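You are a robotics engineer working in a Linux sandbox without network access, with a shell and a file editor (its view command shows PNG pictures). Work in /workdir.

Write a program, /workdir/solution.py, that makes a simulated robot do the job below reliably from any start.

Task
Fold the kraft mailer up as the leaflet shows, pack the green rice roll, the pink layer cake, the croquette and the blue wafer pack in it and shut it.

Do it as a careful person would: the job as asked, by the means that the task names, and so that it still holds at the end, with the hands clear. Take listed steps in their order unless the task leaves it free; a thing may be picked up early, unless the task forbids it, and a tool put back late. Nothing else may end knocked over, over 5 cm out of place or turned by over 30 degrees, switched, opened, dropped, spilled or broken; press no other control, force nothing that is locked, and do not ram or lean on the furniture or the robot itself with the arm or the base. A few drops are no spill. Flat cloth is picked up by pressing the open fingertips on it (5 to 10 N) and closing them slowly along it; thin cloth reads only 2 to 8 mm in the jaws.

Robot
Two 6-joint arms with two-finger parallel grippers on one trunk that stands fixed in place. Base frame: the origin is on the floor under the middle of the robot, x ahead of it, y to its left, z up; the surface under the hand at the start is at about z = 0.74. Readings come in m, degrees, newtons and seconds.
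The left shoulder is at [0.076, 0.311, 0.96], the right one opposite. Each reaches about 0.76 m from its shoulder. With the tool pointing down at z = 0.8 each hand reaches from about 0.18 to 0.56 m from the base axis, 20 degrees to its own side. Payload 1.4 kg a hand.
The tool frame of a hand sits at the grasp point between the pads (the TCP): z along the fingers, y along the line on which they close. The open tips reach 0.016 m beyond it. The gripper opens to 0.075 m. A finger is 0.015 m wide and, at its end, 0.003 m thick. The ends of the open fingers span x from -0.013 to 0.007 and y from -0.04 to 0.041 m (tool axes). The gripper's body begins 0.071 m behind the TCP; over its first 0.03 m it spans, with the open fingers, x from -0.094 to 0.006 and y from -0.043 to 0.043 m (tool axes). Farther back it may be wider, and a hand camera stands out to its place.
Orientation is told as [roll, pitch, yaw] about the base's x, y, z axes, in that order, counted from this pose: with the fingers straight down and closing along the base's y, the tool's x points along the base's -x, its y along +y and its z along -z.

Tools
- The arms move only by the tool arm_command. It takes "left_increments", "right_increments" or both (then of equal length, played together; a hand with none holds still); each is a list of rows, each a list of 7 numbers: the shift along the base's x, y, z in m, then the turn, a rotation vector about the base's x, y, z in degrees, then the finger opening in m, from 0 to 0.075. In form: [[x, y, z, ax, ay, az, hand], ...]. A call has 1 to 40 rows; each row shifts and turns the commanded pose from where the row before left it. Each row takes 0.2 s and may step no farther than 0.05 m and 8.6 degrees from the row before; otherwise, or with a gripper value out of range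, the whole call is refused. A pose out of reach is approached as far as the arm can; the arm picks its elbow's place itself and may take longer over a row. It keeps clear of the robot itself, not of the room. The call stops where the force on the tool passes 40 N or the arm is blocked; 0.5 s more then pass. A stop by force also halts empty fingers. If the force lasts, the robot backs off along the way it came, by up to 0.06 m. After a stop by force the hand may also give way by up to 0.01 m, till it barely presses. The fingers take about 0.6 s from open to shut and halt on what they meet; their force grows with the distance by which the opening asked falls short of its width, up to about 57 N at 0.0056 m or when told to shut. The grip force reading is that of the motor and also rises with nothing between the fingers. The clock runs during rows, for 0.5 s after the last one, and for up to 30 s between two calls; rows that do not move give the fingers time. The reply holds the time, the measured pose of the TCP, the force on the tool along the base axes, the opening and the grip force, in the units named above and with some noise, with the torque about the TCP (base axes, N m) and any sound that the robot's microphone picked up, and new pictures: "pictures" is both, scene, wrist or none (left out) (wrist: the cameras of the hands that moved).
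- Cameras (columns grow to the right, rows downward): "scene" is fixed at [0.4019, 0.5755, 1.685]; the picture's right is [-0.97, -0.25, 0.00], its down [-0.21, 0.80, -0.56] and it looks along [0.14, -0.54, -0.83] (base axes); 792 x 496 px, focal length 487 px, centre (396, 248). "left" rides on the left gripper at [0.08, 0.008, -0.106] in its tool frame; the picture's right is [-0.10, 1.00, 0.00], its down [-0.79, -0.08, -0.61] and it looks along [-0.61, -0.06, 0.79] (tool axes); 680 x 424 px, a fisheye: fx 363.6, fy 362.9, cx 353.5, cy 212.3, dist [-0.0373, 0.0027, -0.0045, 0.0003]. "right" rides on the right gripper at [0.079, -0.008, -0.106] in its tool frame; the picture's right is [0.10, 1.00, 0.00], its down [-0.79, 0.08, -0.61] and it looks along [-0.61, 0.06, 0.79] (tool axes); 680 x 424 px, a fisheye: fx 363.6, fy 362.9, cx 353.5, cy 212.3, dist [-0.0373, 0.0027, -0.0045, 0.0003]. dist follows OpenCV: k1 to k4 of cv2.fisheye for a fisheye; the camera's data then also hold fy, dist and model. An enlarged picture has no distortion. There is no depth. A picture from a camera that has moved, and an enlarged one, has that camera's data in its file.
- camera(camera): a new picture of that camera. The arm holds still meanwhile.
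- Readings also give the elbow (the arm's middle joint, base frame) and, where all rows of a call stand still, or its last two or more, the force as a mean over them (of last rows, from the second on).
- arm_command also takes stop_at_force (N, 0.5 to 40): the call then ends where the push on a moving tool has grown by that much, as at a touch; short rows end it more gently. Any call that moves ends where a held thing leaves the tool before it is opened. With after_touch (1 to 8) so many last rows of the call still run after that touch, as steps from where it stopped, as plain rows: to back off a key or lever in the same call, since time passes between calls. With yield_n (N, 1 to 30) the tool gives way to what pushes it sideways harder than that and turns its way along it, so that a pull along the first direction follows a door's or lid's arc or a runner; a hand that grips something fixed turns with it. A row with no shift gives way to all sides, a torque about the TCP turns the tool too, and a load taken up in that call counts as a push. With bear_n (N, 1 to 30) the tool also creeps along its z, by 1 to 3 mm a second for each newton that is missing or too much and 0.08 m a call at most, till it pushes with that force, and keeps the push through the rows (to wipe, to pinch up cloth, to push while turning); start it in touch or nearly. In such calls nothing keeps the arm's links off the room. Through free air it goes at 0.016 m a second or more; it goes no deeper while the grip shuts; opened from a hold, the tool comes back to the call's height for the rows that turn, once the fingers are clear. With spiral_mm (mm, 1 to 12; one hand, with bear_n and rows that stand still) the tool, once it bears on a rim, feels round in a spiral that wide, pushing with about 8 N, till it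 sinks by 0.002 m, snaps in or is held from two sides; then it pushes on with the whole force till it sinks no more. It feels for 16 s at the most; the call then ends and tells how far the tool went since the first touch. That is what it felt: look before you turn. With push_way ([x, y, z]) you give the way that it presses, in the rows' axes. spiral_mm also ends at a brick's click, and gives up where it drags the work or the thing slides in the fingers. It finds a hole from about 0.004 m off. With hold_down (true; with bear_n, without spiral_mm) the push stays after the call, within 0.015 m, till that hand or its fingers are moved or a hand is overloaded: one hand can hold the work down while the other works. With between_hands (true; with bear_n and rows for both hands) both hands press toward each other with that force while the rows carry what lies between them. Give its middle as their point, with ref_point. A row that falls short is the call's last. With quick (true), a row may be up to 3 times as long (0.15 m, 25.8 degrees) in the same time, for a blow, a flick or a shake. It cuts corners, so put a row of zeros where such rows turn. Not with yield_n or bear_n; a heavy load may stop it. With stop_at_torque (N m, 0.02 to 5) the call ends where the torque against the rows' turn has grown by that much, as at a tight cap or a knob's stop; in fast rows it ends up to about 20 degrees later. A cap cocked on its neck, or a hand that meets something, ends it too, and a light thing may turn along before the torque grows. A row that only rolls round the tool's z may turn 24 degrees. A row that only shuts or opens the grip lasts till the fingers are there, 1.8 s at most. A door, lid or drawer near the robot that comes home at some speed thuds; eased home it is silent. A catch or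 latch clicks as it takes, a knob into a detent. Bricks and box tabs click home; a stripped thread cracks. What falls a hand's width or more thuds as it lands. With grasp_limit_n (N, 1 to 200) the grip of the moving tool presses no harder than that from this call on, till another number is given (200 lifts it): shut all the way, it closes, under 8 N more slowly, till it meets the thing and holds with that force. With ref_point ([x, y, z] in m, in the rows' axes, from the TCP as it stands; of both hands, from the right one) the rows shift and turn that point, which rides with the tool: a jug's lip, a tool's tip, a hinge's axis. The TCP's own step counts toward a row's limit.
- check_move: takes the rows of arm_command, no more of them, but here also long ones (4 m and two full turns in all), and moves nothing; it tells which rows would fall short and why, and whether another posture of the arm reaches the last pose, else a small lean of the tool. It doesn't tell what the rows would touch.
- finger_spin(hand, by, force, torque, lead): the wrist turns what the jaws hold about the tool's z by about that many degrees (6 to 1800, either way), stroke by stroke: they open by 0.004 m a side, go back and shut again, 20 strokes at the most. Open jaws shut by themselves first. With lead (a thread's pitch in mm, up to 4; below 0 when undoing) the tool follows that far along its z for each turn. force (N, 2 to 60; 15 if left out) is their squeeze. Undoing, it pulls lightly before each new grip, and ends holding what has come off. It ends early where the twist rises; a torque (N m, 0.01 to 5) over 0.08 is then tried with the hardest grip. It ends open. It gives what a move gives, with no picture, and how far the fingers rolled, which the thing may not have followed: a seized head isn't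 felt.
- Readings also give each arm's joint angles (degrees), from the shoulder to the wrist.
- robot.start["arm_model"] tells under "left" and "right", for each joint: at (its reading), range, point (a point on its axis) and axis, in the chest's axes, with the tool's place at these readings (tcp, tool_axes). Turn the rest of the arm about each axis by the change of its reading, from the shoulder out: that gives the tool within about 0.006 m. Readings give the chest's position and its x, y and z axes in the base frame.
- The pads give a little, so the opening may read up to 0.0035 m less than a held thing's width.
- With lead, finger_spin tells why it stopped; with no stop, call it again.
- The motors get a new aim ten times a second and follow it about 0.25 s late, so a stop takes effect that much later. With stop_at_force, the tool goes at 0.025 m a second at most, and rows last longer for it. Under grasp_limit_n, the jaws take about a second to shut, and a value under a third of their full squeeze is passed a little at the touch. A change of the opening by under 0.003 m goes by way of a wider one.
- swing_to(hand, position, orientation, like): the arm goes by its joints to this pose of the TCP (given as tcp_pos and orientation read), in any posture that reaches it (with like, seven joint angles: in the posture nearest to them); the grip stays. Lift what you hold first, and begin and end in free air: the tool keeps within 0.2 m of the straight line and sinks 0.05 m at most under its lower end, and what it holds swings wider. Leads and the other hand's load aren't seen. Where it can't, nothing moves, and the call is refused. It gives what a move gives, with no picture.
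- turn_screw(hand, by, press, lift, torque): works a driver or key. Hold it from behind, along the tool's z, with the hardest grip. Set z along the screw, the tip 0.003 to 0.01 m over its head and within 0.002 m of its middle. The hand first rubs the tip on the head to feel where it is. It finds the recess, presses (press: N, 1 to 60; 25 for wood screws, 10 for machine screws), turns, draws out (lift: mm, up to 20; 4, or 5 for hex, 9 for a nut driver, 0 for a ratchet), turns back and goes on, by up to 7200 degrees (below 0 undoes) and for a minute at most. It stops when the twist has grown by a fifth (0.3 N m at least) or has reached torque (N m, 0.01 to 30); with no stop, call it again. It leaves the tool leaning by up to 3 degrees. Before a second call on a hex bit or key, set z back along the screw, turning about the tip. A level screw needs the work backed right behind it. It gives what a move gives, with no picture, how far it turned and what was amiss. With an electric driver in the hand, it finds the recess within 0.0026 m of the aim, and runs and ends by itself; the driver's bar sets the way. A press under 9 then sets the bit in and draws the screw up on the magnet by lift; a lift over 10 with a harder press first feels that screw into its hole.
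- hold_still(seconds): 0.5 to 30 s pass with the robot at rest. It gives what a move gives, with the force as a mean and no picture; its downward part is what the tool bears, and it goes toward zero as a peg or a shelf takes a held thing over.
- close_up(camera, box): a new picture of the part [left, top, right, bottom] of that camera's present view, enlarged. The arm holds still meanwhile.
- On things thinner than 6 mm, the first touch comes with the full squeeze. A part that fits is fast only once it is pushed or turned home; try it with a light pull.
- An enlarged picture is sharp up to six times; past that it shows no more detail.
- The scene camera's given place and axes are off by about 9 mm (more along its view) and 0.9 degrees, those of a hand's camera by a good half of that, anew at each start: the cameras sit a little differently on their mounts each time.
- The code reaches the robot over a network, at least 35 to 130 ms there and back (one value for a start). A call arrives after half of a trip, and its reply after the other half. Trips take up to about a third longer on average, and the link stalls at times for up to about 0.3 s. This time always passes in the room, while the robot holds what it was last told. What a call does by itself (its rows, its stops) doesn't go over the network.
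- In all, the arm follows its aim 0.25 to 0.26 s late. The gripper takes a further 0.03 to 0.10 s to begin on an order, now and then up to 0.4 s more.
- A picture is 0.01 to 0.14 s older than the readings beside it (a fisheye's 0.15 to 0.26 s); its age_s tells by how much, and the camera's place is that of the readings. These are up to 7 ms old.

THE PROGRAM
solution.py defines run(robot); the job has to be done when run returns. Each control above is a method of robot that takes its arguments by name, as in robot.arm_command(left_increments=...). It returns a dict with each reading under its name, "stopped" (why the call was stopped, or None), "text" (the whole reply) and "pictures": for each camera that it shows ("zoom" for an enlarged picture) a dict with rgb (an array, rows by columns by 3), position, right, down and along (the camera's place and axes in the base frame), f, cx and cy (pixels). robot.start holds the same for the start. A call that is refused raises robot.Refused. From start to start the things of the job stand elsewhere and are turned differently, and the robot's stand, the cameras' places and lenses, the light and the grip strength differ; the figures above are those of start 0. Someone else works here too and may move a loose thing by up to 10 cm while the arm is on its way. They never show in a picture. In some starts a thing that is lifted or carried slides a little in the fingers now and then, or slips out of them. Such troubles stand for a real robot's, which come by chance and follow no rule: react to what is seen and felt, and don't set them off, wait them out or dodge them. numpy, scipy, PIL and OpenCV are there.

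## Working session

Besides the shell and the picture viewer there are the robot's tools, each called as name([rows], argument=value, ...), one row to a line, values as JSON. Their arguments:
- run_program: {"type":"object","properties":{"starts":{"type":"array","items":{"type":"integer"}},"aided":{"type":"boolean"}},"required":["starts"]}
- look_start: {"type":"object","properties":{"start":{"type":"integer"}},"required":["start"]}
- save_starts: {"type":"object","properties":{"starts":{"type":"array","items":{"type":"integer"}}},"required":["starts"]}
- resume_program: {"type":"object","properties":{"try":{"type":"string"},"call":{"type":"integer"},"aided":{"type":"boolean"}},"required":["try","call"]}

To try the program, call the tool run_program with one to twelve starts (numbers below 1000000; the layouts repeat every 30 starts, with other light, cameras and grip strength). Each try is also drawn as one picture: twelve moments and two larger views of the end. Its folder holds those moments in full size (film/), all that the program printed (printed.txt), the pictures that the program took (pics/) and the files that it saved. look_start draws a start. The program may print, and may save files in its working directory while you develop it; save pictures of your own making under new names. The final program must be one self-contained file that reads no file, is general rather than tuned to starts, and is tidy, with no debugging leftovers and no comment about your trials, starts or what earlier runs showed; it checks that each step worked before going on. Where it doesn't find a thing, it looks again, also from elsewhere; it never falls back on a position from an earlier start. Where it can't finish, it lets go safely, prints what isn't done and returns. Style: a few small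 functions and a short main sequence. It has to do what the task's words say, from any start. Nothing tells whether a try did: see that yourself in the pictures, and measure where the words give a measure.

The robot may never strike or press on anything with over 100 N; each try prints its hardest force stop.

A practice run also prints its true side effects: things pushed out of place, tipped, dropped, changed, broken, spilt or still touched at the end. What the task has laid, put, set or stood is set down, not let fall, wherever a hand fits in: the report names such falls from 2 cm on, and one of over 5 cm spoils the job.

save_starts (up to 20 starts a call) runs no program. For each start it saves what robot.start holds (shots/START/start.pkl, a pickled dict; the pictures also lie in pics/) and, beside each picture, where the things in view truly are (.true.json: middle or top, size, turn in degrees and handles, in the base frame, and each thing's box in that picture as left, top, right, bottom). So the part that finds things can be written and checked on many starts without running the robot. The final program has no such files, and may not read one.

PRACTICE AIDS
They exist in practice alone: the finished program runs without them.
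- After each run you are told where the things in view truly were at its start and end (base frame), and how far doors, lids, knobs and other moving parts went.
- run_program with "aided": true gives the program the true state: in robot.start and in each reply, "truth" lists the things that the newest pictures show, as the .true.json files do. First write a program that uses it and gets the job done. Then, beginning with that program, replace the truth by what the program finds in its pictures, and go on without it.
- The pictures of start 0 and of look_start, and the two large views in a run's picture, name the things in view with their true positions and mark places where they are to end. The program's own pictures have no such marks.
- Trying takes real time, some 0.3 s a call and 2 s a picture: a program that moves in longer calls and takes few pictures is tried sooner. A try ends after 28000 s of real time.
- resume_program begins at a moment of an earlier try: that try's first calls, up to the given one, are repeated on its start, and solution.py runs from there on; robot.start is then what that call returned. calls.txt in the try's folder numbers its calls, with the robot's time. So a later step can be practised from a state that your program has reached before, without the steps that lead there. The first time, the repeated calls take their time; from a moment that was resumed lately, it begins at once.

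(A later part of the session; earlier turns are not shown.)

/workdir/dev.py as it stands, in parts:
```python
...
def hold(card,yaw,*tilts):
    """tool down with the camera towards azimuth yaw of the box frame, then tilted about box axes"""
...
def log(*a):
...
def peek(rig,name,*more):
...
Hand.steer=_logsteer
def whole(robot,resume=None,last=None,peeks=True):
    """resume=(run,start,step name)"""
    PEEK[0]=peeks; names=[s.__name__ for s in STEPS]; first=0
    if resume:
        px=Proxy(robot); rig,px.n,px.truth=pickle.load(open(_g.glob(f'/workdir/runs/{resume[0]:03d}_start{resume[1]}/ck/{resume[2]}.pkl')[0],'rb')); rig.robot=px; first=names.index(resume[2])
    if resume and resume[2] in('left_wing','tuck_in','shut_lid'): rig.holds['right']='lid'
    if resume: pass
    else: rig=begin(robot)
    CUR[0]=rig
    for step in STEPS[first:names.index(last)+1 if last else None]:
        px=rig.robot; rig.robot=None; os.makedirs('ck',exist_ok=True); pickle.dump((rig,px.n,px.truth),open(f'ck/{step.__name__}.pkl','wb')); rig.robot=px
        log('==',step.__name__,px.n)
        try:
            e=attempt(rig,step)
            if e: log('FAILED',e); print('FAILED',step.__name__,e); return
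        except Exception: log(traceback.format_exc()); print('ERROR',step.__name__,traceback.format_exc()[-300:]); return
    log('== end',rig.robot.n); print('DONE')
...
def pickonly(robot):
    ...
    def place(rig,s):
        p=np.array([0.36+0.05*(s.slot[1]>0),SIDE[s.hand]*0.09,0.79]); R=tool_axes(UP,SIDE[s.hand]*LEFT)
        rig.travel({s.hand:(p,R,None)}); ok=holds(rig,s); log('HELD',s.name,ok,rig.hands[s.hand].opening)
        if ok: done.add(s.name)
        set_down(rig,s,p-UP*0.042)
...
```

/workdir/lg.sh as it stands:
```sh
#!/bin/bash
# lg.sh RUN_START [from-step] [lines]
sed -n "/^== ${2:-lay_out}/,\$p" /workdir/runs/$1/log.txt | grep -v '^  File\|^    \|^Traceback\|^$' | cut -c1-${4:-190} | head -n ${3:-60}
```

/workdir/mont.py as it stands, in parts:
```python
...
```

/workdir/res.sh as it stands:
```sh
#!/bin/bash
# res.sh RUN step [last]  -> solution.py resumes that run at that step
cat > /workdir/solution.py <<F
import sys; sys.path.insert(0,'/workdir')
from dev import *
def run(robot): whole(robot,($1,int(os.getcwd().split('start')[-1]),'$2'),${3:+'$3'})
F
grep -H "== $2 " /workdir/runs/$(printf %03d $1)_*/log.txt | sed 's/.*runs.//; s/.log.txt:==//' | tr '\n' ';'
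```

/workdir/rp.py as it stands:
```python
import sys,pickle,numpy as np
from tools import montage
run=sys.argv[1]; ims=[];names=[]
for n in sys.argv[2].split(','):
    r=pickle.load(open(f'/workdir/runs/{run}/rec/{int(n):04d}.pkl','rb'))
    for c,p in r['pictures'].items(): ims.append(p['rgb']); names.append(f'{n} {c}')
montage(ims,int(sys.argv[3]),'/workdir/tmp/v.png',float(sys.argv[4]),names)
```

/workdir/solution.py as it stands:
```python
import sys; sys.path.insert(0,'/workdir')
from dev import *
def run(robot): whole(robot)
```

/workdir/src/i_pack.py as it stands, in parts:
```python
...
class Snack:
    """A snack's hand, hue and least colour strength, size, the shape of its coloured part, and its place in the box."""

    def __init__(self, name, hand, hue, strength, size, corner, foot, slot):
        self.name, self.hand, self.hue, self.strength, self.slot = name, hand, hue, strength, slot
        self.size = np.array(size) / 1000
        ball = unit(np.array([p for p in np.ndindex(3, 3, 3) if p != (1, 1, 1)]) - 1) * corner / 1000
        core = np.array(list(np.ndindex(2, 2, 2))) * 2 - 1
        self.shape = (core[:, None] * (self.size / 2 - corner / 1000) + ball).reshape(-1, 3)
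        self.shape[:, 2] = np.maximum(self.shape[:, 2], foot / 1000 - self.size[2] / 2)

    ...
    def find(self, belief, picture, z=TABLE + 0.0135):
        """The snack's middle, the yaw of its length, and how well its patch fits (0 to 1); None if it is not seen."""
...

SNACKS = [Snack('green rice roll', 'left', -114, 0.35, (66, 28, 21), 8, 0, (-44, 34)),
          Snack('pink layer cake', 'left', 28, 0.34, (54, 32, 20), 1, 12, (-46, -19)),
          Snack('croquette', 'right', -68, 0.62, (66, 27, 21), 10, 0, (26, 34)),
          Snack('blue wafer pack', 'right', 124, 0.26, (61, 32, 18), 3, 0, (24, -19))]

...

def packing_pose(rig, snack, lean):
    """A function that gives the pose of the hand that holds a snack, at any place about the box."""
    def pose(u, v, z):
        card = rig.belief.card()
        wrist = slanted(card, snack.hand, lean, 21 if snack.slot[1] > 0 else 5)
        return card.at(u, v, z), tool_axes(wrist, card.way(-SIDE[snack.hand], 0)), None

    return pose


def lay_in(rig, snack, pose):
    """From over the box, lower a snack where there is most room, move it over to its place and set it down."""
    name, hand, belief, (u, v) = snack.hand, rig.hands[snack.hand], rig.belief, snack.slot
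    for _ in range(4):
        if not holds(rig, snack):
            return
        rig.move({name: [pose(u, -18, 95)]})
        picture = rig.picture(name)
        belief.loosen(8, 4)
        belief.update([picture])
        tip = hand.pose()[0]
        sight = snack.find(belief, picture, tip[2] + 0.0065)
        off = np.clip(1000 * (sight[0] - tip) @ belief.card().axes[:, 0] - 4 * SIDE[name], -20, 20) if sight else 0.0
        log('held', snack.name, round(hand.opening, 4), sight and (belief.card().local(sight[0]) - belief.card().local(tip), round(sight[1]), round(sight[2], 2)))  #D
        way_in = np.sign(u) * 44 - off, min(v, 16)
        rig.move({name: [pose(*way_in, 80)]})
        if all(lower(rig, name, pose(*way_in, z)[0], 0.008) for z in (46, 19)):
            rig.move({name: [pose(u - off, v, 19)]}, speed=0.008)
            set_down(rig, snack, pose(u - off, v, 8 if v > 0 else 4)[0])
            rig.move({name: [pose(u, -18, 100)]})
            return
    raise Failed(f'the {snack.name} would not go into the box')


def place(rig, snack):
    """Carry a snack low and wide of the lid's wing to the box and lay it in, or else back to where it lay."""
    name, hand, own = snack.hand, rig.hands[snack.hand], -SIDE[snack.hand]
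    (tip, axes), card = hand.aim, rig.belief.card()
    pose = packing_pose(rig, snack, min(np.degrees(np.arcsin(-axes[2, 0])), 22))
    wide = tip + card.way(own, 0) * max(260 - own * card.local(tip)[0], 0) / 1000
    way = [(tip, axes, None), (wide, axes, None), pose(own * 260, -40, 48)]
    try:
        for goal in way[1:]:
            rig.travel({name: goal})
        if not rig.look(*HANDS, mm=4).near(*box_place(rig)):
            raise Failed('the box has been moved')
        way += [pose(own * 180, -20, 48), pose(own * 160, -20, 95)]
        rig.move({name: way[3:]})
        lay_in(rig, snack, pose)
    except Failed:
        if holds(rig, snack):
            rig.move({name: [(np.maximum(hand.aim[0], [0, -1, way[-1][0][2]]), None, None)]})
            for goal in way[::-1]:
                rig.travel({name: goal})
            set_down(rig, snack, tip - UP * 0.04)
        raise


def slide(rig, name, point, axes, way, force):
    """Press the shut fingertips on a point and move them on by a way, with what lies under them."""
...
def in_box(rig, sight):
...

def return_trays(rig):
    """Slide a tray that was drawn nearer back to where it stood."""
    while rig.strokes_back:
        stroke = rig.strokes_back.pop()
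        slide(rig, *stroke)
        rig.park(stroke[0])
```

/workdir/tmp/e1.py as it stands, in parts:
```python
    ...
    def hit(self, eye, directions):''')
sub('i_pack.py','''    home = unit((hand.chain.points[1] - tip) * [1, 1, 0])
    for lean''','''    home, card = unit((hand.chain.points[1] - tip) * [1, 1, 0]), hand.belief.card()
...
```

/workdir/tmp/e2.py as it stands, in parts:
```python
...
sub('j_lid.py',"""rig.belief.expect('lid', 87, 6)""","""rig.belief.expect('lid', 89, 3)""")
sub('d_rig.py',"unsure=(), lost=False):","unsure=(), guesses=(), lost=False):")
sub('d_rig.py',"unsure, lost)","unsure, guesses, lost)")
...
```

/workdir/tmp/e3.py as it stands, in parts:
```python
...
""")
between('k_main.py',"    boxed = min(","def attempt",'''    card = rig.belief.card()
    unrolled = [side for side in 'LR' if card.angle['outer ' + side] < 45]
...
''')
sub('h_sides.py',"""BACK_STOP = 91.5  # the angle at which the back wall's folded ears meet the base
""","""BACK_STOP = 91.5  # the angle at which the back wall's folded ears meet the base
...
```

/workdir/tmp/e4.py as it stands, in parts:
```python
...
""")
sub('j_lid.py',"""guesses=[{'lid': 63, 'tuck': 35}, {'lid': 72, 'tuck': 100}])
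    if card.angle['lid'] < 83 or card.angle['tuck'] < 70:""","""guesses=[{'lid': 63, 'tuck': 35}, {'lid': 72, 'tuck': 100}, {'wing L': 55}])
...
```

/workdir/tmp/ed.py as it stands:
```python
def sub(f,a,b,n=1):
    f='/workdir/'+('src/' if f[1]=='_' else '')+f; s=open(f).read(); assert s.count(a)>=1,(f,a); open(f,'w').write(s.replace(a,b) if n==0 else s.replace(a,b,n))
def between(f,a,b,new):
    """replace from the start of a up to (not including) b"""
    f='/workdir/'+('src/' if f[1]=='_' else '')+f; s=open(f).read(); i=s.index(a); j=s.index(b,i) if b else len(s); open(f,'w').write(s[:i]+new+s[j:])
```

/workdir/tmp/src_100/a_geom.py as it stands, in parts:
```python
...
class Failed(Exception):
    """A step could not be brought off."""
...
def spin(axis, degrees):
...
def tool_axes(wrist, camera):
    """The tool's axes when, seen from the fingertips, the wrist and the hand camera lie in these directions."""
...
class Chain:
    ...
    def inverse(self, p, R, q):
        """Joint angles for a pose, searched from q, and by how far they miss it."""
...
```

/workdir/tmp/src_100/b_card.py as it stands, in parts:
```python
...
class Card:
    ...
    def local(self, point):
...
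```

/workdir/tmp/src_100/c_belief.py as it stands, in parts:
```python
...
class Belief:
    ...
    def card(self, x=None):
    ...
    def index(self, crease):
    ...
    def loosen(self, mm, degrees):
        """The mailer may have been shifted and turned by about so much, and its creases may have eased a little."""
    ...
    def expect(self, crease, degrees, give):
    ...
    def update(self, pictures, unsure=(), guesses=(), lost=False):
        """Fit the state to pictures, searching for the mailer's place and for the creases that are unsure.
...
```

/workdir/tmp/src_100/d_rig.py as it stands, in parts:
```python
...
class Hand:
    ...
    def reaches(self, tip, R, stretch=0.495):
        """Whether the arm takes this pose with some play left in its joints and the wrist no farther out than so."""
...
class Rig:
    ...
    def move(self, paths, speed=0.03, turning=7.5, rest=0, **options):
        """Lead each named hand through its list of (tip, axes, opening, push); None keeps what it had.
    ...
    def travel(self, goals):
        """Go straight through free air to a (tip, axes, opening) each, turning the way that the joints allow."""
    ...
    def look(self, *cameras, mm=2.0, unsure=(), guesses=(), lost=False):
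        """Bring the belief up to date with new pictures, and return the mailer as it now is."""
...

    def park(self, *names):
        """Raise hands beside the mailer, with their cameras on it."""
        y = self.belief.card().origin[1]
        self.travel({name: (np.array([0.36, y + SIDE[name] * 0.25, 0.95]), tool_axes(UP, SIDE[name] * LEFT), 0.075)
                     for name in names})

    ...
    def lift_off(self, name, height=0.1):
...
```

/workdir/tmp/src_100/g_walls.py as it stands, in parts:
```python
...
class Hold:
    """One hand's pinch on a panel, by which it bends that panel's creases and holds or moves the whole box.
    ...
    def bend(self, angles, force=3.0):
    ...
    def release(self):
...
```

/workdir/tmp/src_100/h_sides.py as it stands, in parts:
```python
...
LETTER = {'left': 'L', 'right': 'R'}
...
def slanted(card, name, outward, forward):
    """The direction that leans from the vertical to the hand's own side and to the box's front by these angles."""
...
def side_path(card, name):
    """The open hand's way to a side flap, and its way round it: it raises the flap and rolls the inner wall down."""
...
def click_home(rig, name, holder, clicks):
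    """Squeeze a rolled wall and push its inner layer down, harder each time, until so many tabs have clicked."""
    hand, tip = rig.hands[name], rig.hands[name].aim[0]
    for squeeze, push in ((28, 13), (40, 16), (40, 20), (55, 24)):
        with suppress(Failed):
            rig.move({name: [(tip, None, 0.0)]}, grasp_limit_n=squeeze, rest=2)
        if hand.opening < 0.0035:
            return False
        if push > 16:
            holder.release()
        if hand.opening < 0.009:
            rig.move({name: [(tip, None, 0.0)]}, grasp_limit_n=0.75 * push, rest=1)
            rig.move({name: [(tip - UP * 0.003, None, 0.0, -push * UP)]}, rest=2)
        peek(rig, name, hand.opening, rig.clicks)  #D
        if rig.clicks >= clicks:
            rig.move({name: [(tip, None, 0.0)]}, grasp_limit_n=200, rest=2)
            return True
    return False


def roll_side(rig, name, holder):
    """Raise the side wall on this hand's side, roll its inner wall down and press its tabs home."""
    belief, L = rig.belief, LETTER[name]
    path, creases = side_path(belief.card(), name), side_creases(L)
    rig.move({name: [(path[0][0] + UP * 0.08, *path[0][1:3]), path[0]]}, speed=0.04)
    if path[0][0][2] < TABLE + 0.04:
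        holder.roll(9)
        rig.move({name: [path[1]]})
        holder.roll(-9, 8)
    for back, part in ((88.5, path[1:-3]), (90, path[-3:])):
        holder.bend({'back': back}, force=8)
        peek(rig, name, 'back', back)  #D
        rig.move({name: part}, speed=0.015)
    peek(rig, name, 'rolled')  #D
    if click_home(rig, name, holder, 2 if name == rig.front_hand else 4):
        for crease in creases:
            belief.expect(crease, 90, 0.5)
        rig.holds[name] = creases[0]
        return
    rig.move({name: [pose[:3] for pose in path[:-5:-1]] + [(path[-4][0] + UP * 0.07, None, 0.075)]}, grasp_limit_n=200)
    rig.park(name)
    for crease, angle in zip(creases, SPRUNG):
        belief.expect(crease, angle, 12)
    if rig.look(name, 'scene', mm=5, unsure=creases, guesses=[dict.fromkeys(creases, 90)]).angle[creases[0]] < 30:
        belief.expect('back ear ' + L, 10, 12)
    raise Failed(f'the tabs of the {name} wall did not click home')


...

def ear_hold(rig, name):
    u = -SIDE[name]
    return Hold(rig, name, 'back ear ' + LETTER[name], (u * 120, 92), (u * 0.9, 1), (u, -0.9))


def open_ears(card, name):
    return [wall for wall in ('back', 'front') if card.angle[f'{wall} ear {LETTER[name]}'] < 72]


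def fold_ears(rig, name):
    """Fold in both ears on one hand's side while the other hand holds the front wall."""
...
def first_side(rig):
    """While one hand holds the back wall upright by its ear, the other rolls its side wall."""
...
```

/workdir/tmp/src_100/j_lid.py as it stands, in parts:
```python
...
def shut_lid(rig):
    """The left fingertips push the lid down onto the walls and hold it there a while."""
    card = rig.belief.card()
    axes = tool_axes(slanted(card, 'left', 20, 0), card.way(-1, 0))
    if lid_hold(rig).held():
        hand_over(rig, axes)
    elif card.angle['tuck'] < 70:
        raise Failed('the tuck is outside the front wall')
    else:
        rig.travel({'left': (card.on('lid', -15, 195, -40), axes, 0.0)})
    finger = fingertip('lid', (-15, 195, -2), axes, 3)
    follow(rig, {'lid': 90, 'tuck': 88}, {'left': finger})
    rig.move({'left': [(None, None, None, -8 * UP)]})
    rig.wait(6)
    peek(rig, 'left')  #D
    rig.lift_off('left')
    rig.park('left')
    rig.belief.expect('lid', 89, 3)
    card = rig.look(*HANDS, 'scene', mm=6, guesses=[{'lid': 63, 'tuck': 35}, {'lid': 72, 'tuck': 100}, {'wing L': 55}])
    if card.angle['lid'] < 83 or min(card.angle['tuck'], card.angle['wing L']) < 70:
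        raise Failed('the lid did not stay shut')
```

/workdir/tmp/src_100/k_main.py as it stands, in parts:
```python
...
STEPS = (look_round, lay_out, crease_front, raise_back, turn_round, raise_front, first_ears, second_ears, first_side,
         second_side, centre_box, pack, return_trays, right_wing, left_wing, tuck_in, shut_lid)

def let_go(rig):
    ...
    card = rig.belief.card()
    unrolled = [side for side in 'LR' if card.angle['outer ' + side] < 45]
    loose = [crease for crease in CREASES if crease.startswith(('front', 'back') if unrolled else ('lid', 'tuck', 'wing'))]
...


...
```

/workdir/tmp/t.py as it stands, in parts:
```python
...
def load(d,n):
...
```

View /workdir/tmp/v.png

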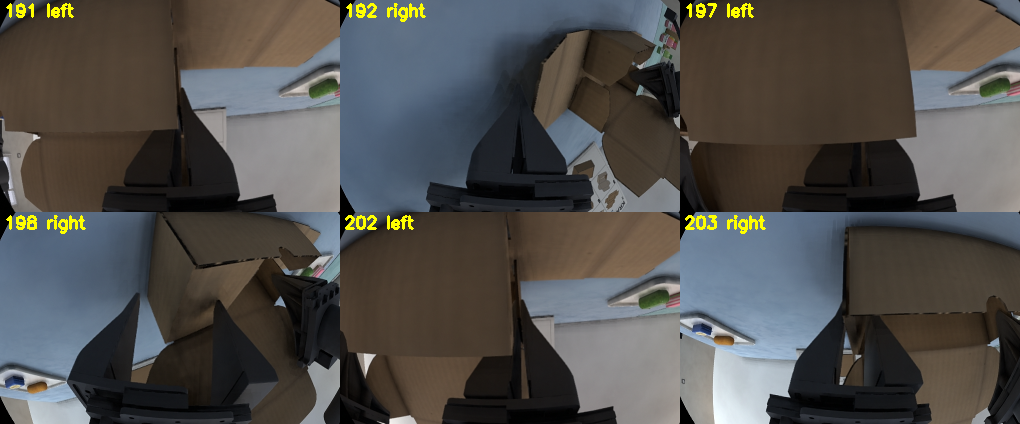

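```bash
cd /workdir; ./lg.sh 103_start89 shut_lid 18 180; grep -E "^packed|^coax" runs/103_start89/log.txt | cut -c1-150; ./lg.sh 103_start76 shut_lid 8 150 | tail -3; python mont.py runs/103_start89 @ov/0577_l,@ov/0577_r 2 0.7
```

```text
== shut_lid 535
538 l121 1.00 E(461,12,268) T-E(-2,5,0)
542 peek E(461,12,268) T-E(-2,5,0) wR 126/172 | tip [-14. -14.  90.] aim [-15. -14.  89.] F [1. 4. 5.]
546 r177 0.77 E(461,13,267) T-E(-2,4,1) wR 103/100
550 peek E(461,13,267) T-E(-2,4,1) lid 70/90 tuck 103/88 | tip [-13. -15.  87.] aim [-15. -18.  63.] F [-2. -2. 18.]
556 l154 r161 s49 0.50>0.50 JUMP {'lid': -18, 'tuck': 13} E(461,15,268) T-E(-2,2,0)
RETRY shut_lid the lid did not stay shut
566 l139 r157 s49 0.51 E(461,16,268) T-E(-2,1,-0) lid 70/77
571 peek E(461,16,268) T-E(-2,1,-0) lid 71/90 tuck 102/88 | tip [-17. -13.  86.] aim [-15. -16.  66.] F [-1.  1. 18.]
577 l194 r184 s47 0.51 E(461,16,268) T-E(-2,1,0) lid 70/89 tuck 103/88
== end 577
packed pink layer cake (array([-43.3, -16.7,  12. ]), 90, np.float64(0.89))
packed croquette (array([19.1, 26.3, 12. ]), 85, np.float64(0.95))
packed green rice roll (array([-38.9,   5. ,  12. ]), -90, np.float64(0.74))
coax blue wafer pack [ 666.  -460.1  753.5] [-61.2  14.4   0. ] [ 612.6 -446.9  753.5]
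packed blue wafer pack (array([ 11.8, -12.1,  12. ]), -84, np.float64(0.82))
542 peek E(453,-10,-94) T-E(-6,9,2) lid 95/90 tuck 84/88 | tip [-13. -14.  62.] aim [-15. -13.  70.] F [-0. -1.  7.]
548 l169 r141 s126 0.55 E(450,-9,-94)
== end 548
runs/103_start89 ['0577_left', '0577_right']
```

View /workdir/tmp/v.png

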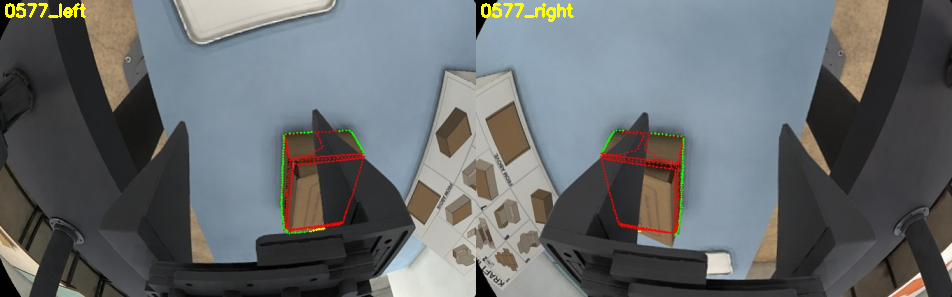

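```bash
cd /workdir; cat > tmp/snk.py <<'E'
"""snk.py run : true places of the snacks in the box frame whenever they change"""
import sys,pickle,glob,numpy as np
d='/workdir/runs/'+sys.argv[1]; last={}; m=None; lo=int(sys.argv[2]) if sys.argv[2:] else 0
for f in sorted(glob.glob(d+'/rec/*.pkl'))[lo:]:
    r=pickle.load(open(f,'rb'))
    if not r.get('pictures'): continue
    T={t['name']:t for t in r.get('truth') or []}; m=T.get('kraft mailer',m)
    for n,t in T.items():
        if n.split()[-1] in('roll','cake','croquette','pack') and m:
            a=np.radians(m['yaw']); c=(np.array(t['centre'])-[*m['centre'][:2],0.74])*1000; l=np.array([c[0]*np.cos(a)+c[1]*np.sin(a),-c[0]*np.sin(a)+c[1]*np.cos(a),c[2]])
            if abs(l[0])<110 and l[2]<60 and np.abs(l-last.get(n,0)).max()>4: last[n]=l; print(int(f[-8:-4]),n[:5],l.round().astype(int),round((t['yaw']-m['yaw']+90)%180-90),t.get('tilt',''),end='; ')
print()
E
python tmp/snk.py 103_start89 260; python rp.py 103_start89 538,546 2 0.7; python tmp/track.py 103_start89 'left lid wing' 'right lid wing'
```

```text
344 pink  [-44 -16  12] -2 0; 378 croqu [21 30 12] -8 0; 417 green [-43   1  16] -2 90; 417 pink  [-47 -27  12] 0 0; 417 croqu [24 38 12] -8 0; 462 green [-53   3  16] 0 90; 462 blue  [ 12 -11  11] 5 0; 496 green [-51   2  21] 1 90; 496 pink  [-46 -26  17] 2 2; 514 green [-52   2  17] 1 90; 514 pink  [-47 -27  13] 2 0; 
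103_start89 left lid wing lay_out:1@40 left_wing:119@491 tuck_in:88@496
103_start89 right lid wing look_round:0@3 left_wing:172@487 shut_lid:126@542 103@546
```

View /workdir/tmp/v.png

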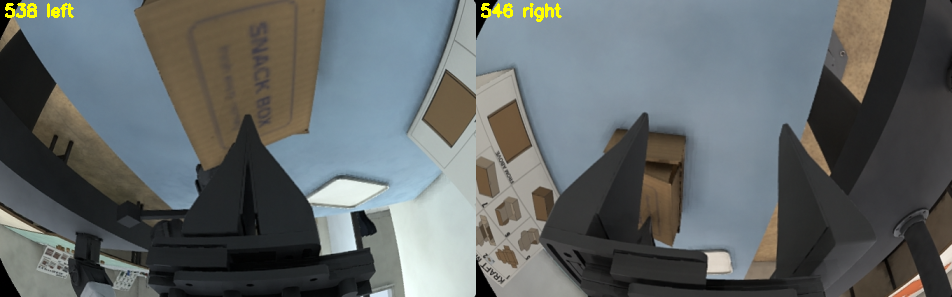

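```bash
cd /workdir; ./lg.sh 103_start89 pack 60 150 | grep -v "^[0-9]* [lr][0-9]" | grep -A30 -m1 green | head -24 | sed 's/np.float64//g; s/array//g'; for s in 83 82 85 68 76; do python tmp/snk.py 103_start$s 260 | cut -c1-260; done
```

```text
pick green rice roll 0.06 (([409.6, 371.6, 753.5]), -74, (0.94)) [0.408, 0.37, 0.754] 106.0 lean 0
pick green rice roll 0.026 (([409.3, 371.8, 753.5]), -75, (0.93)) [0.408, 0.37, 0.754] 106.0 lean 0
  ! 306 stopped in row 4 (left hand): the held thing left the tool; the commanded pose is now the  
pick pink layer cake 0.06 (([329.1, 354.7, 753.5]), -83, (0.92)) [0.33, 0.353, 0.754] 97.0 lean 0
pick pink layer cake 0.06 (([328.8, 355.3, 753.5]), -83, (0.92)) [0.33, 0.353, 0.754] 97.0 lean 0
pick pink layer cake 0.026 (([328.9, 355. , 753.5]), -84, (0.91)) [0.33, 0.353, 0.754] 97.0 lean 0
held pink layer cake 0.0316 (([ 2.1, -2.2,  6.5]), -89, (0.8))
packed pink layer cake (([-43.3, -16.7,  12. ]), 90, (0.89))
pick croquette 0.06 (([ 596.7, -409.3,  753.5]), 54, (0.97)) [0.596, -0.406, 0.754] -125.0 lean 25
pick croquette 0.026 (([ 597.9, -409.1,  753.5]), 55, (0.97)) [0.596, -0.406, 0.754] -125.0 lean 25
held croquette 0.027 (([ 5.2, -4.2,  6.5]), 83, (0.67))
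packed croquette (([19.1, 26.3, 12. ]), 85, (0.95))
pick green rice roll 0.06 (([409.4, 369. , 753.5]), -73, (0.93)) [0.408, 0.368, 0.754] 108.0 lean 0
pick green rice roll 0.026 (([409.2, 369.2, 753.5]), -73, (0.93)) [0.408, 0.368, 0.754] 108.0 lean 0
held green rice roll 0.0278 (([ 0.9, -1.8,  6.5]), -84, (0.94))
packed green rice roll (([-38.9,   5. ,  12. ]), -90, (0.74))
coax blue wafer pack [ 666.  -460.1  753.5] [-61.2  14.4   0. ] [ 612.6 -446.9  753.5]
pick blue wafer pack 0.06 (([ 616. , -448.2,  753.5]), 63, (0.83)) [0.616, -0.441, 0.753] -116.0 lean 31
pick blue wafer pack 0.026 (([ 617.1, -448.3,  753.5]), 63, (0.81)) [0.616, -0.441, 0.753] -116.0 lean 31
held blue wafer pack 0.0338 (([13.3, -2.4,  6.5]), -64, (0.55))
packed blue wafer pack (([ 11.8, -12.1,  12. ]), -84, (0.82))
== return_trays 464
== right_wing 470
take left lid [1.8 0.8 1.4]
307 green [-45  30  12] 1 0; 340 pink  [-43 -15  12] 0 0; 395 green [-51  34  12] 0 0; 395 croqu [21 28 12] -4 0; 440 blue  [ 11 -10  11] -3 0; 480 green [-52  35  16] 1 1; 
343 green [-44  26  12] 2 0; 377 green [-44  38  12] 2 0; 377 pink  [-13  -7  12] 7 0; 410 croqu [27 30 12] 0 0; 443 pink  [-28  -6  12] 1 0; 443 blue  [ 27 -18  16] 2 12; 462 blue  [ 29 -16  11] -2 0; 471 green [-42  39  20] 4 3; 471 pink  [-29  -4  19] 0 3; 
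290 green [-39  34  12] 0 0; 323 pink  [-41 -17  12] 0 0; 356 green [-44  37  12] 0 0; 356 croqu [23 29 12] -1 0; 389 blue  [ 17 -18  11] -1 0; 
302 green [-41  32  12] 0 0; 342 pink  [-40 -14  12] 0 0; 375 croqu [25 30 12] -2 0; 408 green [-44  36  12] -1 0; 408 blue  [ 20 -17  11] -1 0; 436 green [-43  36  17] 0 2; 436 pink  [-39 -14  16] 0 2; 454 green [-44  35  13] 0 0; 454 pink  [-39 -15  12] 0 0;
309 green [-30   9  12] 8 0; 370 green [-42  13  12] 14 0; 370 croqu [25 32 12] 0 0; 403 blue  [ 16 -14  11] -1 0; 459 green [-43  34  12] 2 0; 459 pink  [-42 -17  12] 0 0; 459 croqu [25 36 12] -2 0; 
```

```bash
cd /workdir; cat > tmp/t2.py <<'E'
import sys; sys.path.insert(0,'/workdir')
from dev import *
for run in ('103_start81','103_start85','103_start86'):
    rig=pickle.load(open(f'runs/{run}/ck/first_side.pkl','rb'))[0]; b=rig.belief; name=rig.lid_hand; H=rig.hands[name]; u=-SIDE[name]; c=b.card(); print(run,name,c.origin[:2]*1000,round(c.yaw),round(c.angle['back']))
    for k in (0.9,1.3,1.8,2.5):
        out=[]
        for back in (30,36,42,48,54,60,93):
            b.expect('back',back,1); b.expect('back ear '+LETTER[name],90,1); h=Hold(rig,name,'back ear '+LETTER[name],(u*120,92),(u*k,1),(u,-k)); m=0
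            for off in (70,0):
                tip,R=h.pose(b.card(),off); m=max(m,H.chain.inverse(tip-TIP*R[:,2],R,H.aim_q)[1])
            out.append('%2.0f%s'%(1000*m,'+' if H.reaches(*h.pose(b.card())) else ' '))
        cam=b.card().local(tip+R@[0.1,0,-0.106-0.016]); print('  ',k,*out,'camera corner at',cam.round())
E
python tmp/t2.py; for s in 83 81 89 82 85 68 76 86; do python tmp/track.py 103_start$s 'back wall' | grep -o 'second_ears.*' | cut -c1-60; done | tr '\n' '|'
```

```text
103_start81 right [423.3  -7.4] -88 41
   0.9 168  119  63  12   0+  0+  0+ camera corner at [  89. -131.   49.]
   1.3 92  32   0+  0+  0+  0+  0+ camera corner at [  89. -132.   20.]
   1.8 17   0+  0+  0+  0+  0+  0+ camera corner at [  89. -128.   -3.]
   2.5  0+  0+  0+  0+  0+  0+  0+ camera corner at [  89. -122.  -22.]
103_start85 right [ 400.3 -155.9] 256 59
   0.9 99+  0+  0+  0+  0+  0+  0+ camera corner at [  89. -131.   49.]
   1.3  0+  0+  0+  0+  0+  0+  0+ camera corner at [  89. -132.   20.]
   1.8  0+  0+  0+  0+  0+  0+  0+ camera corner at [  89. -128.   -3.]
   2.5  0+  0+  0+  0+  0+  0+ 33  camera corner at [  89. -122.  -22.]
103_start86 left [424.4 -22.8] -94 61
   0.9 193  147  95  33   0+  0+  0+ camera corner at [ -89. -131.   49.]
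   1.3 123  66   0   0+  0+  0+  0+ camera corner at [ -89. -132.   20.]
   1.8 52   0   0+  0+  0+  0+  0+ camera corner at [ -89. -128.   -3.]
   2.5  0   0+  0+  0+  0+  0+  0+ camera corner at [ -89. -122.  -22.]
second_ears:48@182 first_side:60@195 92@202 90@209|second_ears:31@174 first_side:41@187|second_ears:38@192 first_side:49@205 92@212 90@219|second_ears:45@214 first_side:92@234 90@241|second_ears:46@172 first_side:92@192 90@199|second_ears:42@184 53@191 first_side:92@204 89@211 91@222|second_ears:39@190 first_side:49@203 92@210 90@217 87@228|second_ears:49@164 60@171 first_side:92@184 90@191 85@214 67|
```

```bash
cd /workdir/tmp; cat > e5.py <<'E'
from ed import *
between('h_sides.py','def ear_hold(rig, name):','def open_ears','''def ear_hold(rig, name):
    """The steepest pinch on a back ear that the arm reaches, however far the back wall leans."""
    u, card = -SIDE[name], rig.belief.card()
    holds = [Hold(rig, name, 'back ear ' + LETTER[name], (u * 120, 92), (u * slope, 1), (u, -slope))
             for slope in (0.9, 1.1, 1.3, 1.5)]
    return next((hold for hold in holds if all(rig.hands[name].reaches(*hold.pose(card, off), 0.5) for off in (0, 70))),
                holds[-1])


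''')
between('h_sides.py',"    for back, part in ((88.5, path[1:-3])","    if click_home(",'''    holder.bend({'back': 88.5}, force=8)
    rig.move({name: path[1:-3]}, speed=0.015)
    holder.bend({'back': 90}, force=8)
    for crease, angle, give in zip(creases, (88, 87, 11), (2, 5, 4)):
        belief.expect(crease, angle, give)
    path = side_path(rig.look(name, mm=5), name)
    rig.move({name: path[-3:]}, speed=0.015)
    peek(rig, name, 'rolled')  #D
''')
sub('h_sides.py',"""        if push > 16:
            holder.release()
        if hand.opening < 0.009:
""","""        if hand.opening < 0.009:
            if push > 16:
                holder.release()
""")
sub('k_main.py',"""    unrolled = [side for side in 'LR' if card.angle['outer ' + side] < 45]""","""    unrolled = [side for side in 'LR' if card.angle['inner ' + side] < 75]""")
sub('d_rig.py',"def park(self, *names):","def park(self, *names, x=0.36):")
sub('d_rig.py',"np.array([0.36, y + SIDE[name] * 0.25, 0.95])","np.array([x, y + SIDE[name] * 0.25, 0.95])")
between('j_lid.py',"    rig.lift_off('left')\n    rig.park('left')",None,'''    down = card.local(rig.hands['left'].pose()[0])[2] < 72
    rig.lift_off('left')
    rig.park(*HANDS, x=card.origin[0] - 0.02)
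    rig.belief.expect('lid', 89 if down else 75, 3)
    card = rig.look(*HANDS, 'scene', mm=6, guesses=[{'lid': 63, 'tuck': 35}, {'wing L': 55}])
    if not down or card.angle['lid'] < 83 or min(card.angle['tuck'], card.angle['wing L']) < 70:
        raise Failed('the lid did not stay shut')
''')
# packing
sub('i_pack.py',"""and its place in the box.\"\"\"""","""and its place in the box.\"\"\"""")
sub('i_pack.py',"(-44, 34))","-43)"); sub('i_pack.py',"(-46, -19))","-46)"); sub('i_pack.py',"(26, 34))","29)"); sub('i_pack.py',"(24, -19))","29)")
sub('i_pack.py',"and its place in the box.","and its u in the box.")
sub('i_pack.py',"corner, foot, slot):","corner, foot, u):")
sub('i_pack.py',"self.strength, self.slot = name, hand, hue, strength, slot","self.strength, self.u = name, hand, hue, strength, u")
between('i_pack.py','def packing_pose(','def lay_in','''def packing_pose(rig, name, lean, row):
    """A function that gives the pose of a hand that is to reach a row of the box, at any place about the box."""
    def pose(u, v, z):
        card = rig.belief.card()
        return card.at(u, v, z), tool_axes(slanted(card, name, lean, 21 if row > 0 else 5), card.way(-SIDE[name], 0)), None

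    return pose


''')
sub('i_pack.py',"def lay_in(rig, snack, pose):","def lay_in(rig, snack, pose, v):")
sub('i_pack.py',"name, hand, belief, (u, v) = snack.hand, rig.hands[snack.hand], rig.belief, snack.slot","name, hand, belief, u = snack.hand, rig.hands[snack.hand], rig.belief, snack.u")
sub('i_pack.py',"""    pose = packing_pose(rig, snack, min(np.degrees(np.arcsin(-axes[2, 0])), 22))""","""    row = -19 if any(other.hand == name for other in SNACKS if other.name in rig.packed) else 33
    pose = packing_pose(rig, name, min(np.degrees(np.arcsin(-axes[2, 0])), 22), row)""")
sub('i_pack.py',"lay_in(rig, snack, pose)","lay_in(rig, snack, pose, row)")
sub('i_pack.py','''def return_trays(rig):''','''def clear_lanes(rig):
    """See that all snacks lie in the box, and slide any that lies where a wing of the lid is to come down."""
    for name, limit in (('left', 80), ('right', 68)):
        own = -SIDE[name]
        for _ in range(3):
            rig.move({name: [packing_pose(rig, name, 10, 0)(own * u, -18, 105) for u in (150, 40)]}, speed=0.04)
            picture = rig.picture(name)
            rig.belief.loosen(3, 2)
            rig.belief.update([picture])
            card, overhangs = rig.belief.card(), []
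            for snack in SNACKS:
                sight = snack.find(rig.belief, picture, TABLE + 0.012)
                if snack.hand == name and in_box(rig, sight) and sight[2] > 0.6:
                    ends = card.local(sight[0] + snack.shape @ spin(UP, sight[1]).T)[:, 0]
                    overhangs.append(((own * ends).max() - limit, *card.local(sight[0])[:2], 1000 * snack.size[2]))
            log('lanes', name, np.array(overhangs).round().tolist())  #D
            over, u, v, height = max(overhangs, default=(0, 0, 0, 0))
            if over <= 0:
                break
            top, axes, _ = packing_pose(rig, name, 10, v)(u, v, height + 1)
            slide(rig, name, top, axes, card.way(-own, 0) * (over + 6) / 1000, 4)
        rig.park(name)


def return_trays(rig):''')
sub('k_main.py',"pack, return_trays,","pack, clear_lanes, return_trays,")
sub('dev.py',"0.05*(s.slot[1]>0)","0.05*(s.u>0)")
E
python e5.py; cd ..; grep -n "slot" src/*.py; ./res.sh 103 first_side pack; ./res.sh 103 first_side second_side >/dev/null
```

```text
103_start68 first_side 194;103_start76 first_side 200;103_start81 first_side 184;103_start82 first_side 224;103_start83 first_side 192;103_start85 first_side 182;103_start86 first_side 174;103_start89 first_side 202;
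```

resume_program(try="103_start81", call=184, aided=true)

```text
start 81: the program ran to its end; ended at 429 s after 66 calls; force stops 0; side effects: order box left side is still touched; order box left inner is still touched; picture: runs/104_start81/film.png
truly, at the start (base frame, m): kraft mailer middle [0.446, 0.03, 0.741], turned -120.0 degrees; green rice roll middle [0.52, 0.483, 0.754], turned 141.0 degrees; kraft mailer inside top [0.45, 0.028, 0.742], turned -120.0 degrees; pink layer cake middle [0.466, 0.424, 0.754], turned 132.0 degrees; croquette middle [0.7, -0.339, 0.754], turned 124.0 degrees; blue wafer pack middle [0.636, -0.387, 0.753], turned 133.0 degrees; kraft mailer left front ear middle [0.428, 0.174, 0.741], turned to -0.0 degrees (shut 90.0, open 0.0); kraft mailer front wall middle [0.369, 0.074, 0.741], turned to 0.0 degrees (shut 90.0, open 0.0); kraft mailer left outer wall middle [0.508, 0.137, 0.741], turned to -0.0 degrees (shut 90.0, open 0.0); kraft mailer left wall top middle [0.524, 0.166, 0.741], turned to 0.0 degrees (shut 90.0, open 0.0); kraft mailer left inner wall middle [0.541, 0.194, 0.741], turned to 0.0 degrees (shut 90.0, open 0.0); kraft mailer right front ear middle [0.313, -0.026, 0.741], turned to -0.0 degrees (shut 90.0, open 0.0); kraft mailer left back ear middle [0.579, 0.086, 0.741], turned to 0.0 degrees (shut 90.0, open 0.0); kraft mailer right outer wall middle [0.385, -0.076, 0.741], turned to -0.0 degrees (shut 90.0, open 0.0); kraft mailer back wall middle [0.523, -0.014, 0.741], turned to -0.0 degrees (shut 90.0, open 0.0); snack tray middle [0.493, 0.453, 0.745], turned 137.0 degrees
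truly, at the end (base frame, m): kraft mailer middle [0.403, -0.002, 0.741], turned -82.0 degrees; green rice roll middle [0.52, 0.483, 0.754], turned 141.0 degrees; kraft mailer inside top [0.407, -0.002, 0.742], turned -82.0 degrees; pink layer cake middle [0.466, 0.424, 0.754], turned 132.0 degrees; croquette middle [0.7, -0.339, 0.754], turned 124.0 degrees; blue wafer pack middle [0.636, -0.387, 0.753], turned 133.0 degrees; kraft mailer left outer wall middle [0.39, 0.088, 0.772], turned to 90.3 degrees (shut 90.0, open 0.0); kraft mailer left inner wall middle [0.391, 0.084, 0.773], turned to 92.7 degrees (shut 90.0, open 0.0); kraft mailer left front ear middle [0.359, 0.082, 0.77], turned to 89.8 degrees (shut 90.0, open 0.0); kraft mailer left wall top middle [0.39, 0.086, 0.803], turned to 87.8 degrees (shut 90.0, open 0.0); kraft mailer front wall middle [0.346, -0.011, 0.772], turned to 91.2 degrees (shut 90.0, open 0.0); kraft mailer back wall middle [0.46, 0.006, 0.772], turned to 90.7 degrees (shut 90.0, open 0.0); kraft mailer left lid wing middle [0.444, 0.112, 0.861], turned to 0.5 degrees (shut 90.0, open 0.0); kraft mailer lid middle [0.46, 0.006, 0.86], turned to 0.0 degrees (shut 90.0, open 0.0); kraft mailer right inner wall middle [0.416, -0.089, 0.773], turned to 91.1 degrees (shut 90.0, open 0.0); kraft mailer right outer wall middle [0.417, -0.093, 0.772], turned to 89.6 degrees (shut 90.0, open 0.0)
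truly, parts that move: kraft mailer left front ear turns from 90 (shut) to 0 (open) degrees: -0 at the start, -79.9 to 169 on the way, 89.8 at the end; kraft mailer front wall turns from 90 (shut) to 0 (open) degrees: 0 at the start, 0 to 164.3 on the way, 91.2 at the end; kraft mailer left outer wall turns from 90 (shut) to 0 (open) degrees: -0 at the start, -0 to 90.3 on the way, 90.3 at the end; kraft mailer left wall top turns from 90 (shut) to 0 (open) degrees: 0 at the start, -0.1 to 89.1 on the way, 87.8 at the end; kraft mailer left inner wall turns from 90 (shut) to 0 (open) degrees: 0 at the start, -0.1 to 108.3 on the way, 92.7 at the end; kraft mailer right front ear turns from 90 (shut) to 0 (open) degrees: -0 at the start, -79.9 to 169.1 on the way, 89.5 at the end; kraft mailer left back ear turns from 90 (shut) to 0 (open) degrees: 0 at the start, -8.1 to 172 on the way, 89.5 at the end; kraft mailer right outer wall turns from 90 (shut) to 0 (open) degrees: -0 at the start, -0.5 to 90 on the way, 89.6 at the end
DONE
```

```bash
cd /workdir; ./lg.sh $(ls runs | tail -1) first_side 24 170
```

```text
== first_side 184
187 r139 0.99 E(424,-8,-87) T-E(-5,7,0) beR 101/89
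take right back ear R [-0.1  0.2  1.8]
194 l146 0.99 E(420,-5,-88) T-E(-1,4,1) tilt1 back 92/93 beR 88/90
203 l106 0.99 E(419,-12,-83) T-E(-6,6,1) tilt1 oL 89/89 tL 88/87 iL 10/11 beR 92/90
208 peek E(419,-12,-83) T-E(-6,2,1) feL 90/91 beL 90/101 iL 80/11 | tip [-81. -12.  18.] aim [-89. -15.  13.] F [-1. -1.  2.] B None Fr None rolled
213 peek E(419,-12,-83) T-E(-6,2,1) tL 76/87 iL 105/11 | tip [-85. -13.  11.] aim [-89. -15.  10.] F [-1. -1. 12.] 0.0061 0
218 peek E(419,-12,-83) T-E(-6,2,1) tL 78/87 iL 102/11 | tip [-86. -13.   8.] aim [-89. -15.  10.] F [-1. -1. 16.] 0.0064 0
  ! 222  heard: click, click
224 peek E(419,-12,-83) T-E(-12,4,0) tL 88/87 iL 93/11 feR 91/88 | tip [-89. -18.   3.] aim [-89. -15.  10.] F [-1. -1. 18.] 0.006 2
== second_side 226
228 r110 0.95 E(414,-14,-84) T-E(-7,5,1)
237 r134 0.99 E(407,-7,-83) T-E(-6,6,1) tilt1 oR 89/90 tR 92/87 iR 11/11
242 peek E(407,-7,-83) T-E(-4,6,1) tilt1 beR 90/90 tR 84/87 iR 85/11 | tip [ 85. -12.  18.] aim [ 89. -15.  13.] F [ 1. -2.  2.] B None Fr 91.2 rolled
  ! 245  heard: click, click
247 peek E(407,-7,-83) T-E(-4,6,1) tR 89/87 iR 91/11 | tip [ 89. -13.   7.] aim [ 89. -15.  10.] F [ 1. -0. 12.] 0.0063 4
== end 250
```

```bash
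cd /workdir; ./res.sh 103 return_trays >/dev/null; sed -i "s/'return_trays'),)/'return_trays'),first='clear_lanes')/" solution.py; python - <<'E'
import sys; sys.path.insert(0,'tmp')
from ed import *
sub('dev.py',"def whole(robot,resume=None,last=None,peeks=True):","def whole(robot,resume=None,last=None,peeks=True,first=None):")
sub('dev.py',"names=[s.__name__ for s in STEPS]; first=0","names=[s.__name__ for s in STEPS]; at=first; first=0")
sub('dev.py',"first=names.index(resume[2])","first=names.index(at or resume[2])")
E
cat solution.py | tail -1; grep "== return" runs/103_start89/log.txt
```

```text
def run(robot): whole(robot,(103,int(os.getcwd().split('start')[-1]),'return_trays'),first='clear_lanes')
== return_trays 464
```

resume_program(try="103_start89", call=464, aided=true)

```text
start 89: the program ran to its end; ended at 860 s after 151 calls; force stops 0; side effects: none; picture: runs/105_start89/film.png
truly, at the start (base frame, m): kraft mailer middle [0.375, -0.038, 0.741], turned -103.0 degrees; green rice roll middle [0.408, 0.37, 0.754], turned 106.0 degrees; kraft mailer inside top [0.379, -0.039, 0.742], turned -103.0 degrees; pink layer cake middle [0.33, 0.353, 0.754], turned 97.0 degrees; croquette middle [0.596, -0.406, 0.754], turned -125.0 degrees; blue wafer pack middle [0.664, -0.449, 0.753], turned -116.0 degrees; snack tray middle [0.369, 0.361, 0.745], turned 102.0 degrees; guava juice bottle middle [0.4, 0.84, 0.794], turned -115.0 degrees; kraft mailer right inner wall middle [0.333, -0.223, 0.741], turned to 0.0 degrees (shut 90.0, open 0.0); snack tray middle [0.63, -0.428, 0.745], turned -122.0 degrees; kraft mailer right wall top middle [0.34, -0.191, 0.741], turned to 0.0 degrees (shut 90.0, open 0.0); kraft mailer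 left inner wall middle [0.417, 0.146, 0.741], turned to 0.0 degrees (shut 90.0, open 0.0); kraft mailer right outer wall middle [0.348, -0.158, 0.741], turned to -0.0 degrees (shut 90.0, open 0.0); kraft mailer left wall top middle [0.41, 0.114, 0.741], turned to 0.0 degrees (shut 90.0, open 0.0); kraft mailer right back ear middle [0.435, -0.17, 0.741], turned to 0.0 degrees (shut 90.0, open 0.0); guava juice bottle middle [0.31, 0.92, 0.794], turned -65.0 degrees
truly, at the end (base frame, m): kraft mailer middle [0.46, 0.011, 0.741], turned -93.0 degrees; pink layer cake middle [0.436, 0.058, 0.752], turned -92.0 degrees; kraft mailer right wall top middle [0.456, -0.079, 0.803], turned to 88.0 degrees (shut 90.0, open 0.0); snack tray middle [0.37, 0.362, 0.745], turned 102.0 degrees; kraft mailer left wall top middle [0.464, 0.1, 0.803], turned to 86.8 degrees (shut 90.0, open 0.0); kraft mailer right lid wing middle [0.45, -0.067, 0.798], turned to 103.2 degrees (shut 90.0, open 0.0); kraft mailer left lid wing middle [0.458, 0.095, 0.798], turned to 88.5 degrees (shut 90.0, open 0.0); kraft mailer right outer wall middle [0.455, -0.081, 0.772], turned to 89.6 degrees (shut 90.0, open 0.0); kraft mailer left outer wall middle [0.464, 0.102, 0.772], turned to 89.6 degrees (shut 90.0, open 0.0); kraft mailer tuck flap middle [0.406, 0.013, 0.809], turned to 102.0 degrees (shut 90.0, open 0.0); kraft mailer lid middle [0.462, 0.01, 0.82], turned to 71.6 degrees (shut 90.0, open 0.0); kraft mailer front wall middle [0.401, 0.013, 0.772], turned to 88.5 degrees (shut 90.0, open 0.0); snack tray middle [0.655, -0.435, 0.745], turned -122.0 degrees
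truly, parts that move: kraft mailer right inner wall turns from 90 (shut) to 0 (open) degrees: 0 at the start, -0.1 to 106.1 on the way, 91.3 at the end; kraft mailer right wall top turns from 90 (shut) to 0 (open) degrees: 0 at the start, -0.1 to 93.1 on the way, 88 at the end; kraft mailer left inner wall turns from 90 (shut) to 0 (open) degrees: 0 at the start, 0 to 107.2 on the way, 92.5 at the end; kraft mailer right outer wall turns from 90 (shut) to 0 (open) degrees: -0 at the start, -0 to 90.1 on the way, 89.6 at the end; kraft mailer left wall top turns from 90 (shut) to 0 (open) degrees: 0 at the start, 0 to 88.7 on the way, 86.8 at the end; kraft mailer right back ear turns from 90 (shut) to 0 (open) degrees: 0 at the start, -9.9 to 172 on the way, 89.5 at the end; kraft mailer right lid wing turns from 90 (shut) to 0 (open) degrees: 0 at the start, 0 to 172.1 on the way, 103.2 at the end; kraft mailer right front ear turns from 90 (shut) to 0 (open) degrees: -0 at the start, -79.8 to 168.3 on the way, 89.5 at the end
FAILED shut_lid the lid did not stay shut
```

```bash
cd /workdir; r=$(ls runs | tail -1); ./lg.sh $r clear_lanes 14 150; tail -4 runs/$r/log.txt | cut -c1-170; python tmp/snk.py $r
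```

```text
== clear_lanes 464
467 l70 0.98 E(451,7,270) T-E(-3,3,1) beL 90/101
lanes left [[-4.0, -43.0, 5.0, 21.0], [-7.0, -46.0, -26.0, 20.0]]
471 r105 0.98 E(450,6,270) T-E(-2,4,1)
lanes right [[-14.0, 21.0, 39.0, 21.0], [-23.0, 13.0, -11.0, 18.0]]
== return_trays 472
== right_wing 478
481 l176 r186 0.75 E(451,8,271) T-E(-3,2,0)
484 l119 0.26 E(452,8,270) T-E(-4,2,1) beL 90/101
take left lid [0.8 0.5 2. ]
488 r188 0.76 E(452,8,271) T-E(-4,2,0) beL 90/101
== left_wing 493
495 l109 0.22 E(459,12,270) T-E(-9,3,-2) wR 172/172
499 peek E(459,12,270) T-E(-10,3,-2) wL 108/102 | tip [-80.  22. 134.] aim [-80.  18. 134.] F [-2.  3. -1.]
605 l248 r212 s113 0.73 E(462,12,267) T-E(-2,-1,-0)
RETRY shut_lid the lid did not stay shut
615 l171 r125 s33 0.53 E(462,11,267) T-E(-2,0,-0) tuck 102/95
FAILED the lid did not stay shut
467 green [-53   3  16] 0 90; 467 pink  [-47 -26  12] 1 0; 467 croqu [23 40 12] -7 0; 467 blue  [ 12 -11  11] 5 0; 504 green [-51   4  21] 0 90; 504 pink  [-46 -26  17] 1 2; 524 green [-52   4  17] 1 90; 524 pink  [-47 -26  13] 1 1; 
```

```bash
cd /workdir/tmp; cat > e6.py <<'E'
from ed import *
between('i_pack.py','def clear_lanes(rig):','def return_trays','''def overhang(rig, name, viewer):
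    """How far the outermost snack on a hand's side reaches towards its wall, and its top, as the other hand sees it."""
    rig.travel({viewer: (*packing_pose(rig, viewer, 10, 0)(-SIDE[viewer] * 110, 0, 120)[:2], 0.075)})
    picture = rig.picture(viewer)
    rig.belief.loosen(3, 2)
    rig.belief.update([picture])
    rig.park(viewer)
    card, ends = rig.belief.card(), []
    for snack in SNACKS:
        sight = snack.find(rig.belief, picture, TABLE + 0.012)
        if snack.hand == name and in_box(rig, sight) and sight[2] > 0.6:
            along = -SIDE[name] * card.local(sight[0] + snack.shape @ spin(UP, sight[1]).T)[:, 0]
            ends.append((along.max(), *card.local(sight[0])[:2], 1000 * snack.size[2] + 1))
    log('lanes', name, np.array(ends).round().tolist())  #D
    return max(ends, default=(0, 0, 0, 0))


def clear_lanes(rig):
    """Slide a snack that lies where a wing of the lid is to come down towards the middle of the box."""
    for name, viewer, limit in (('left', 'right', 80), ('right', 'left', 69)):
        for _ in range(3):
            end, u, v, top = overhang(rig, name, viewer)
            if end <= limit:
                break
            pose = packing_pose(rig, name, 10, v)
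            rig.travel({name: (*pose(u, -18, 105)[:2], 0.0)})
            slide(rig, name, *pose(u, v, top)[:2], rig.belief.card().way(SIDE[name], 0) * (end - limit + 6) / 1000, 4)
            rig.move({name: [pose(u, -18, 105)]})
            rig.park(name)


''')
E
python e6.py; cd ..; sed -i "s/first='clear_lanes')/'clear_lanes',first='clear_lanes')/" solution.py; tail -1 solution.py
```

```text
def run(robot): whole(robot,(103,int(os.getcwd().split('start')[-1]),'return_trays'),'clear_lanes',first='clear_lanes')
```

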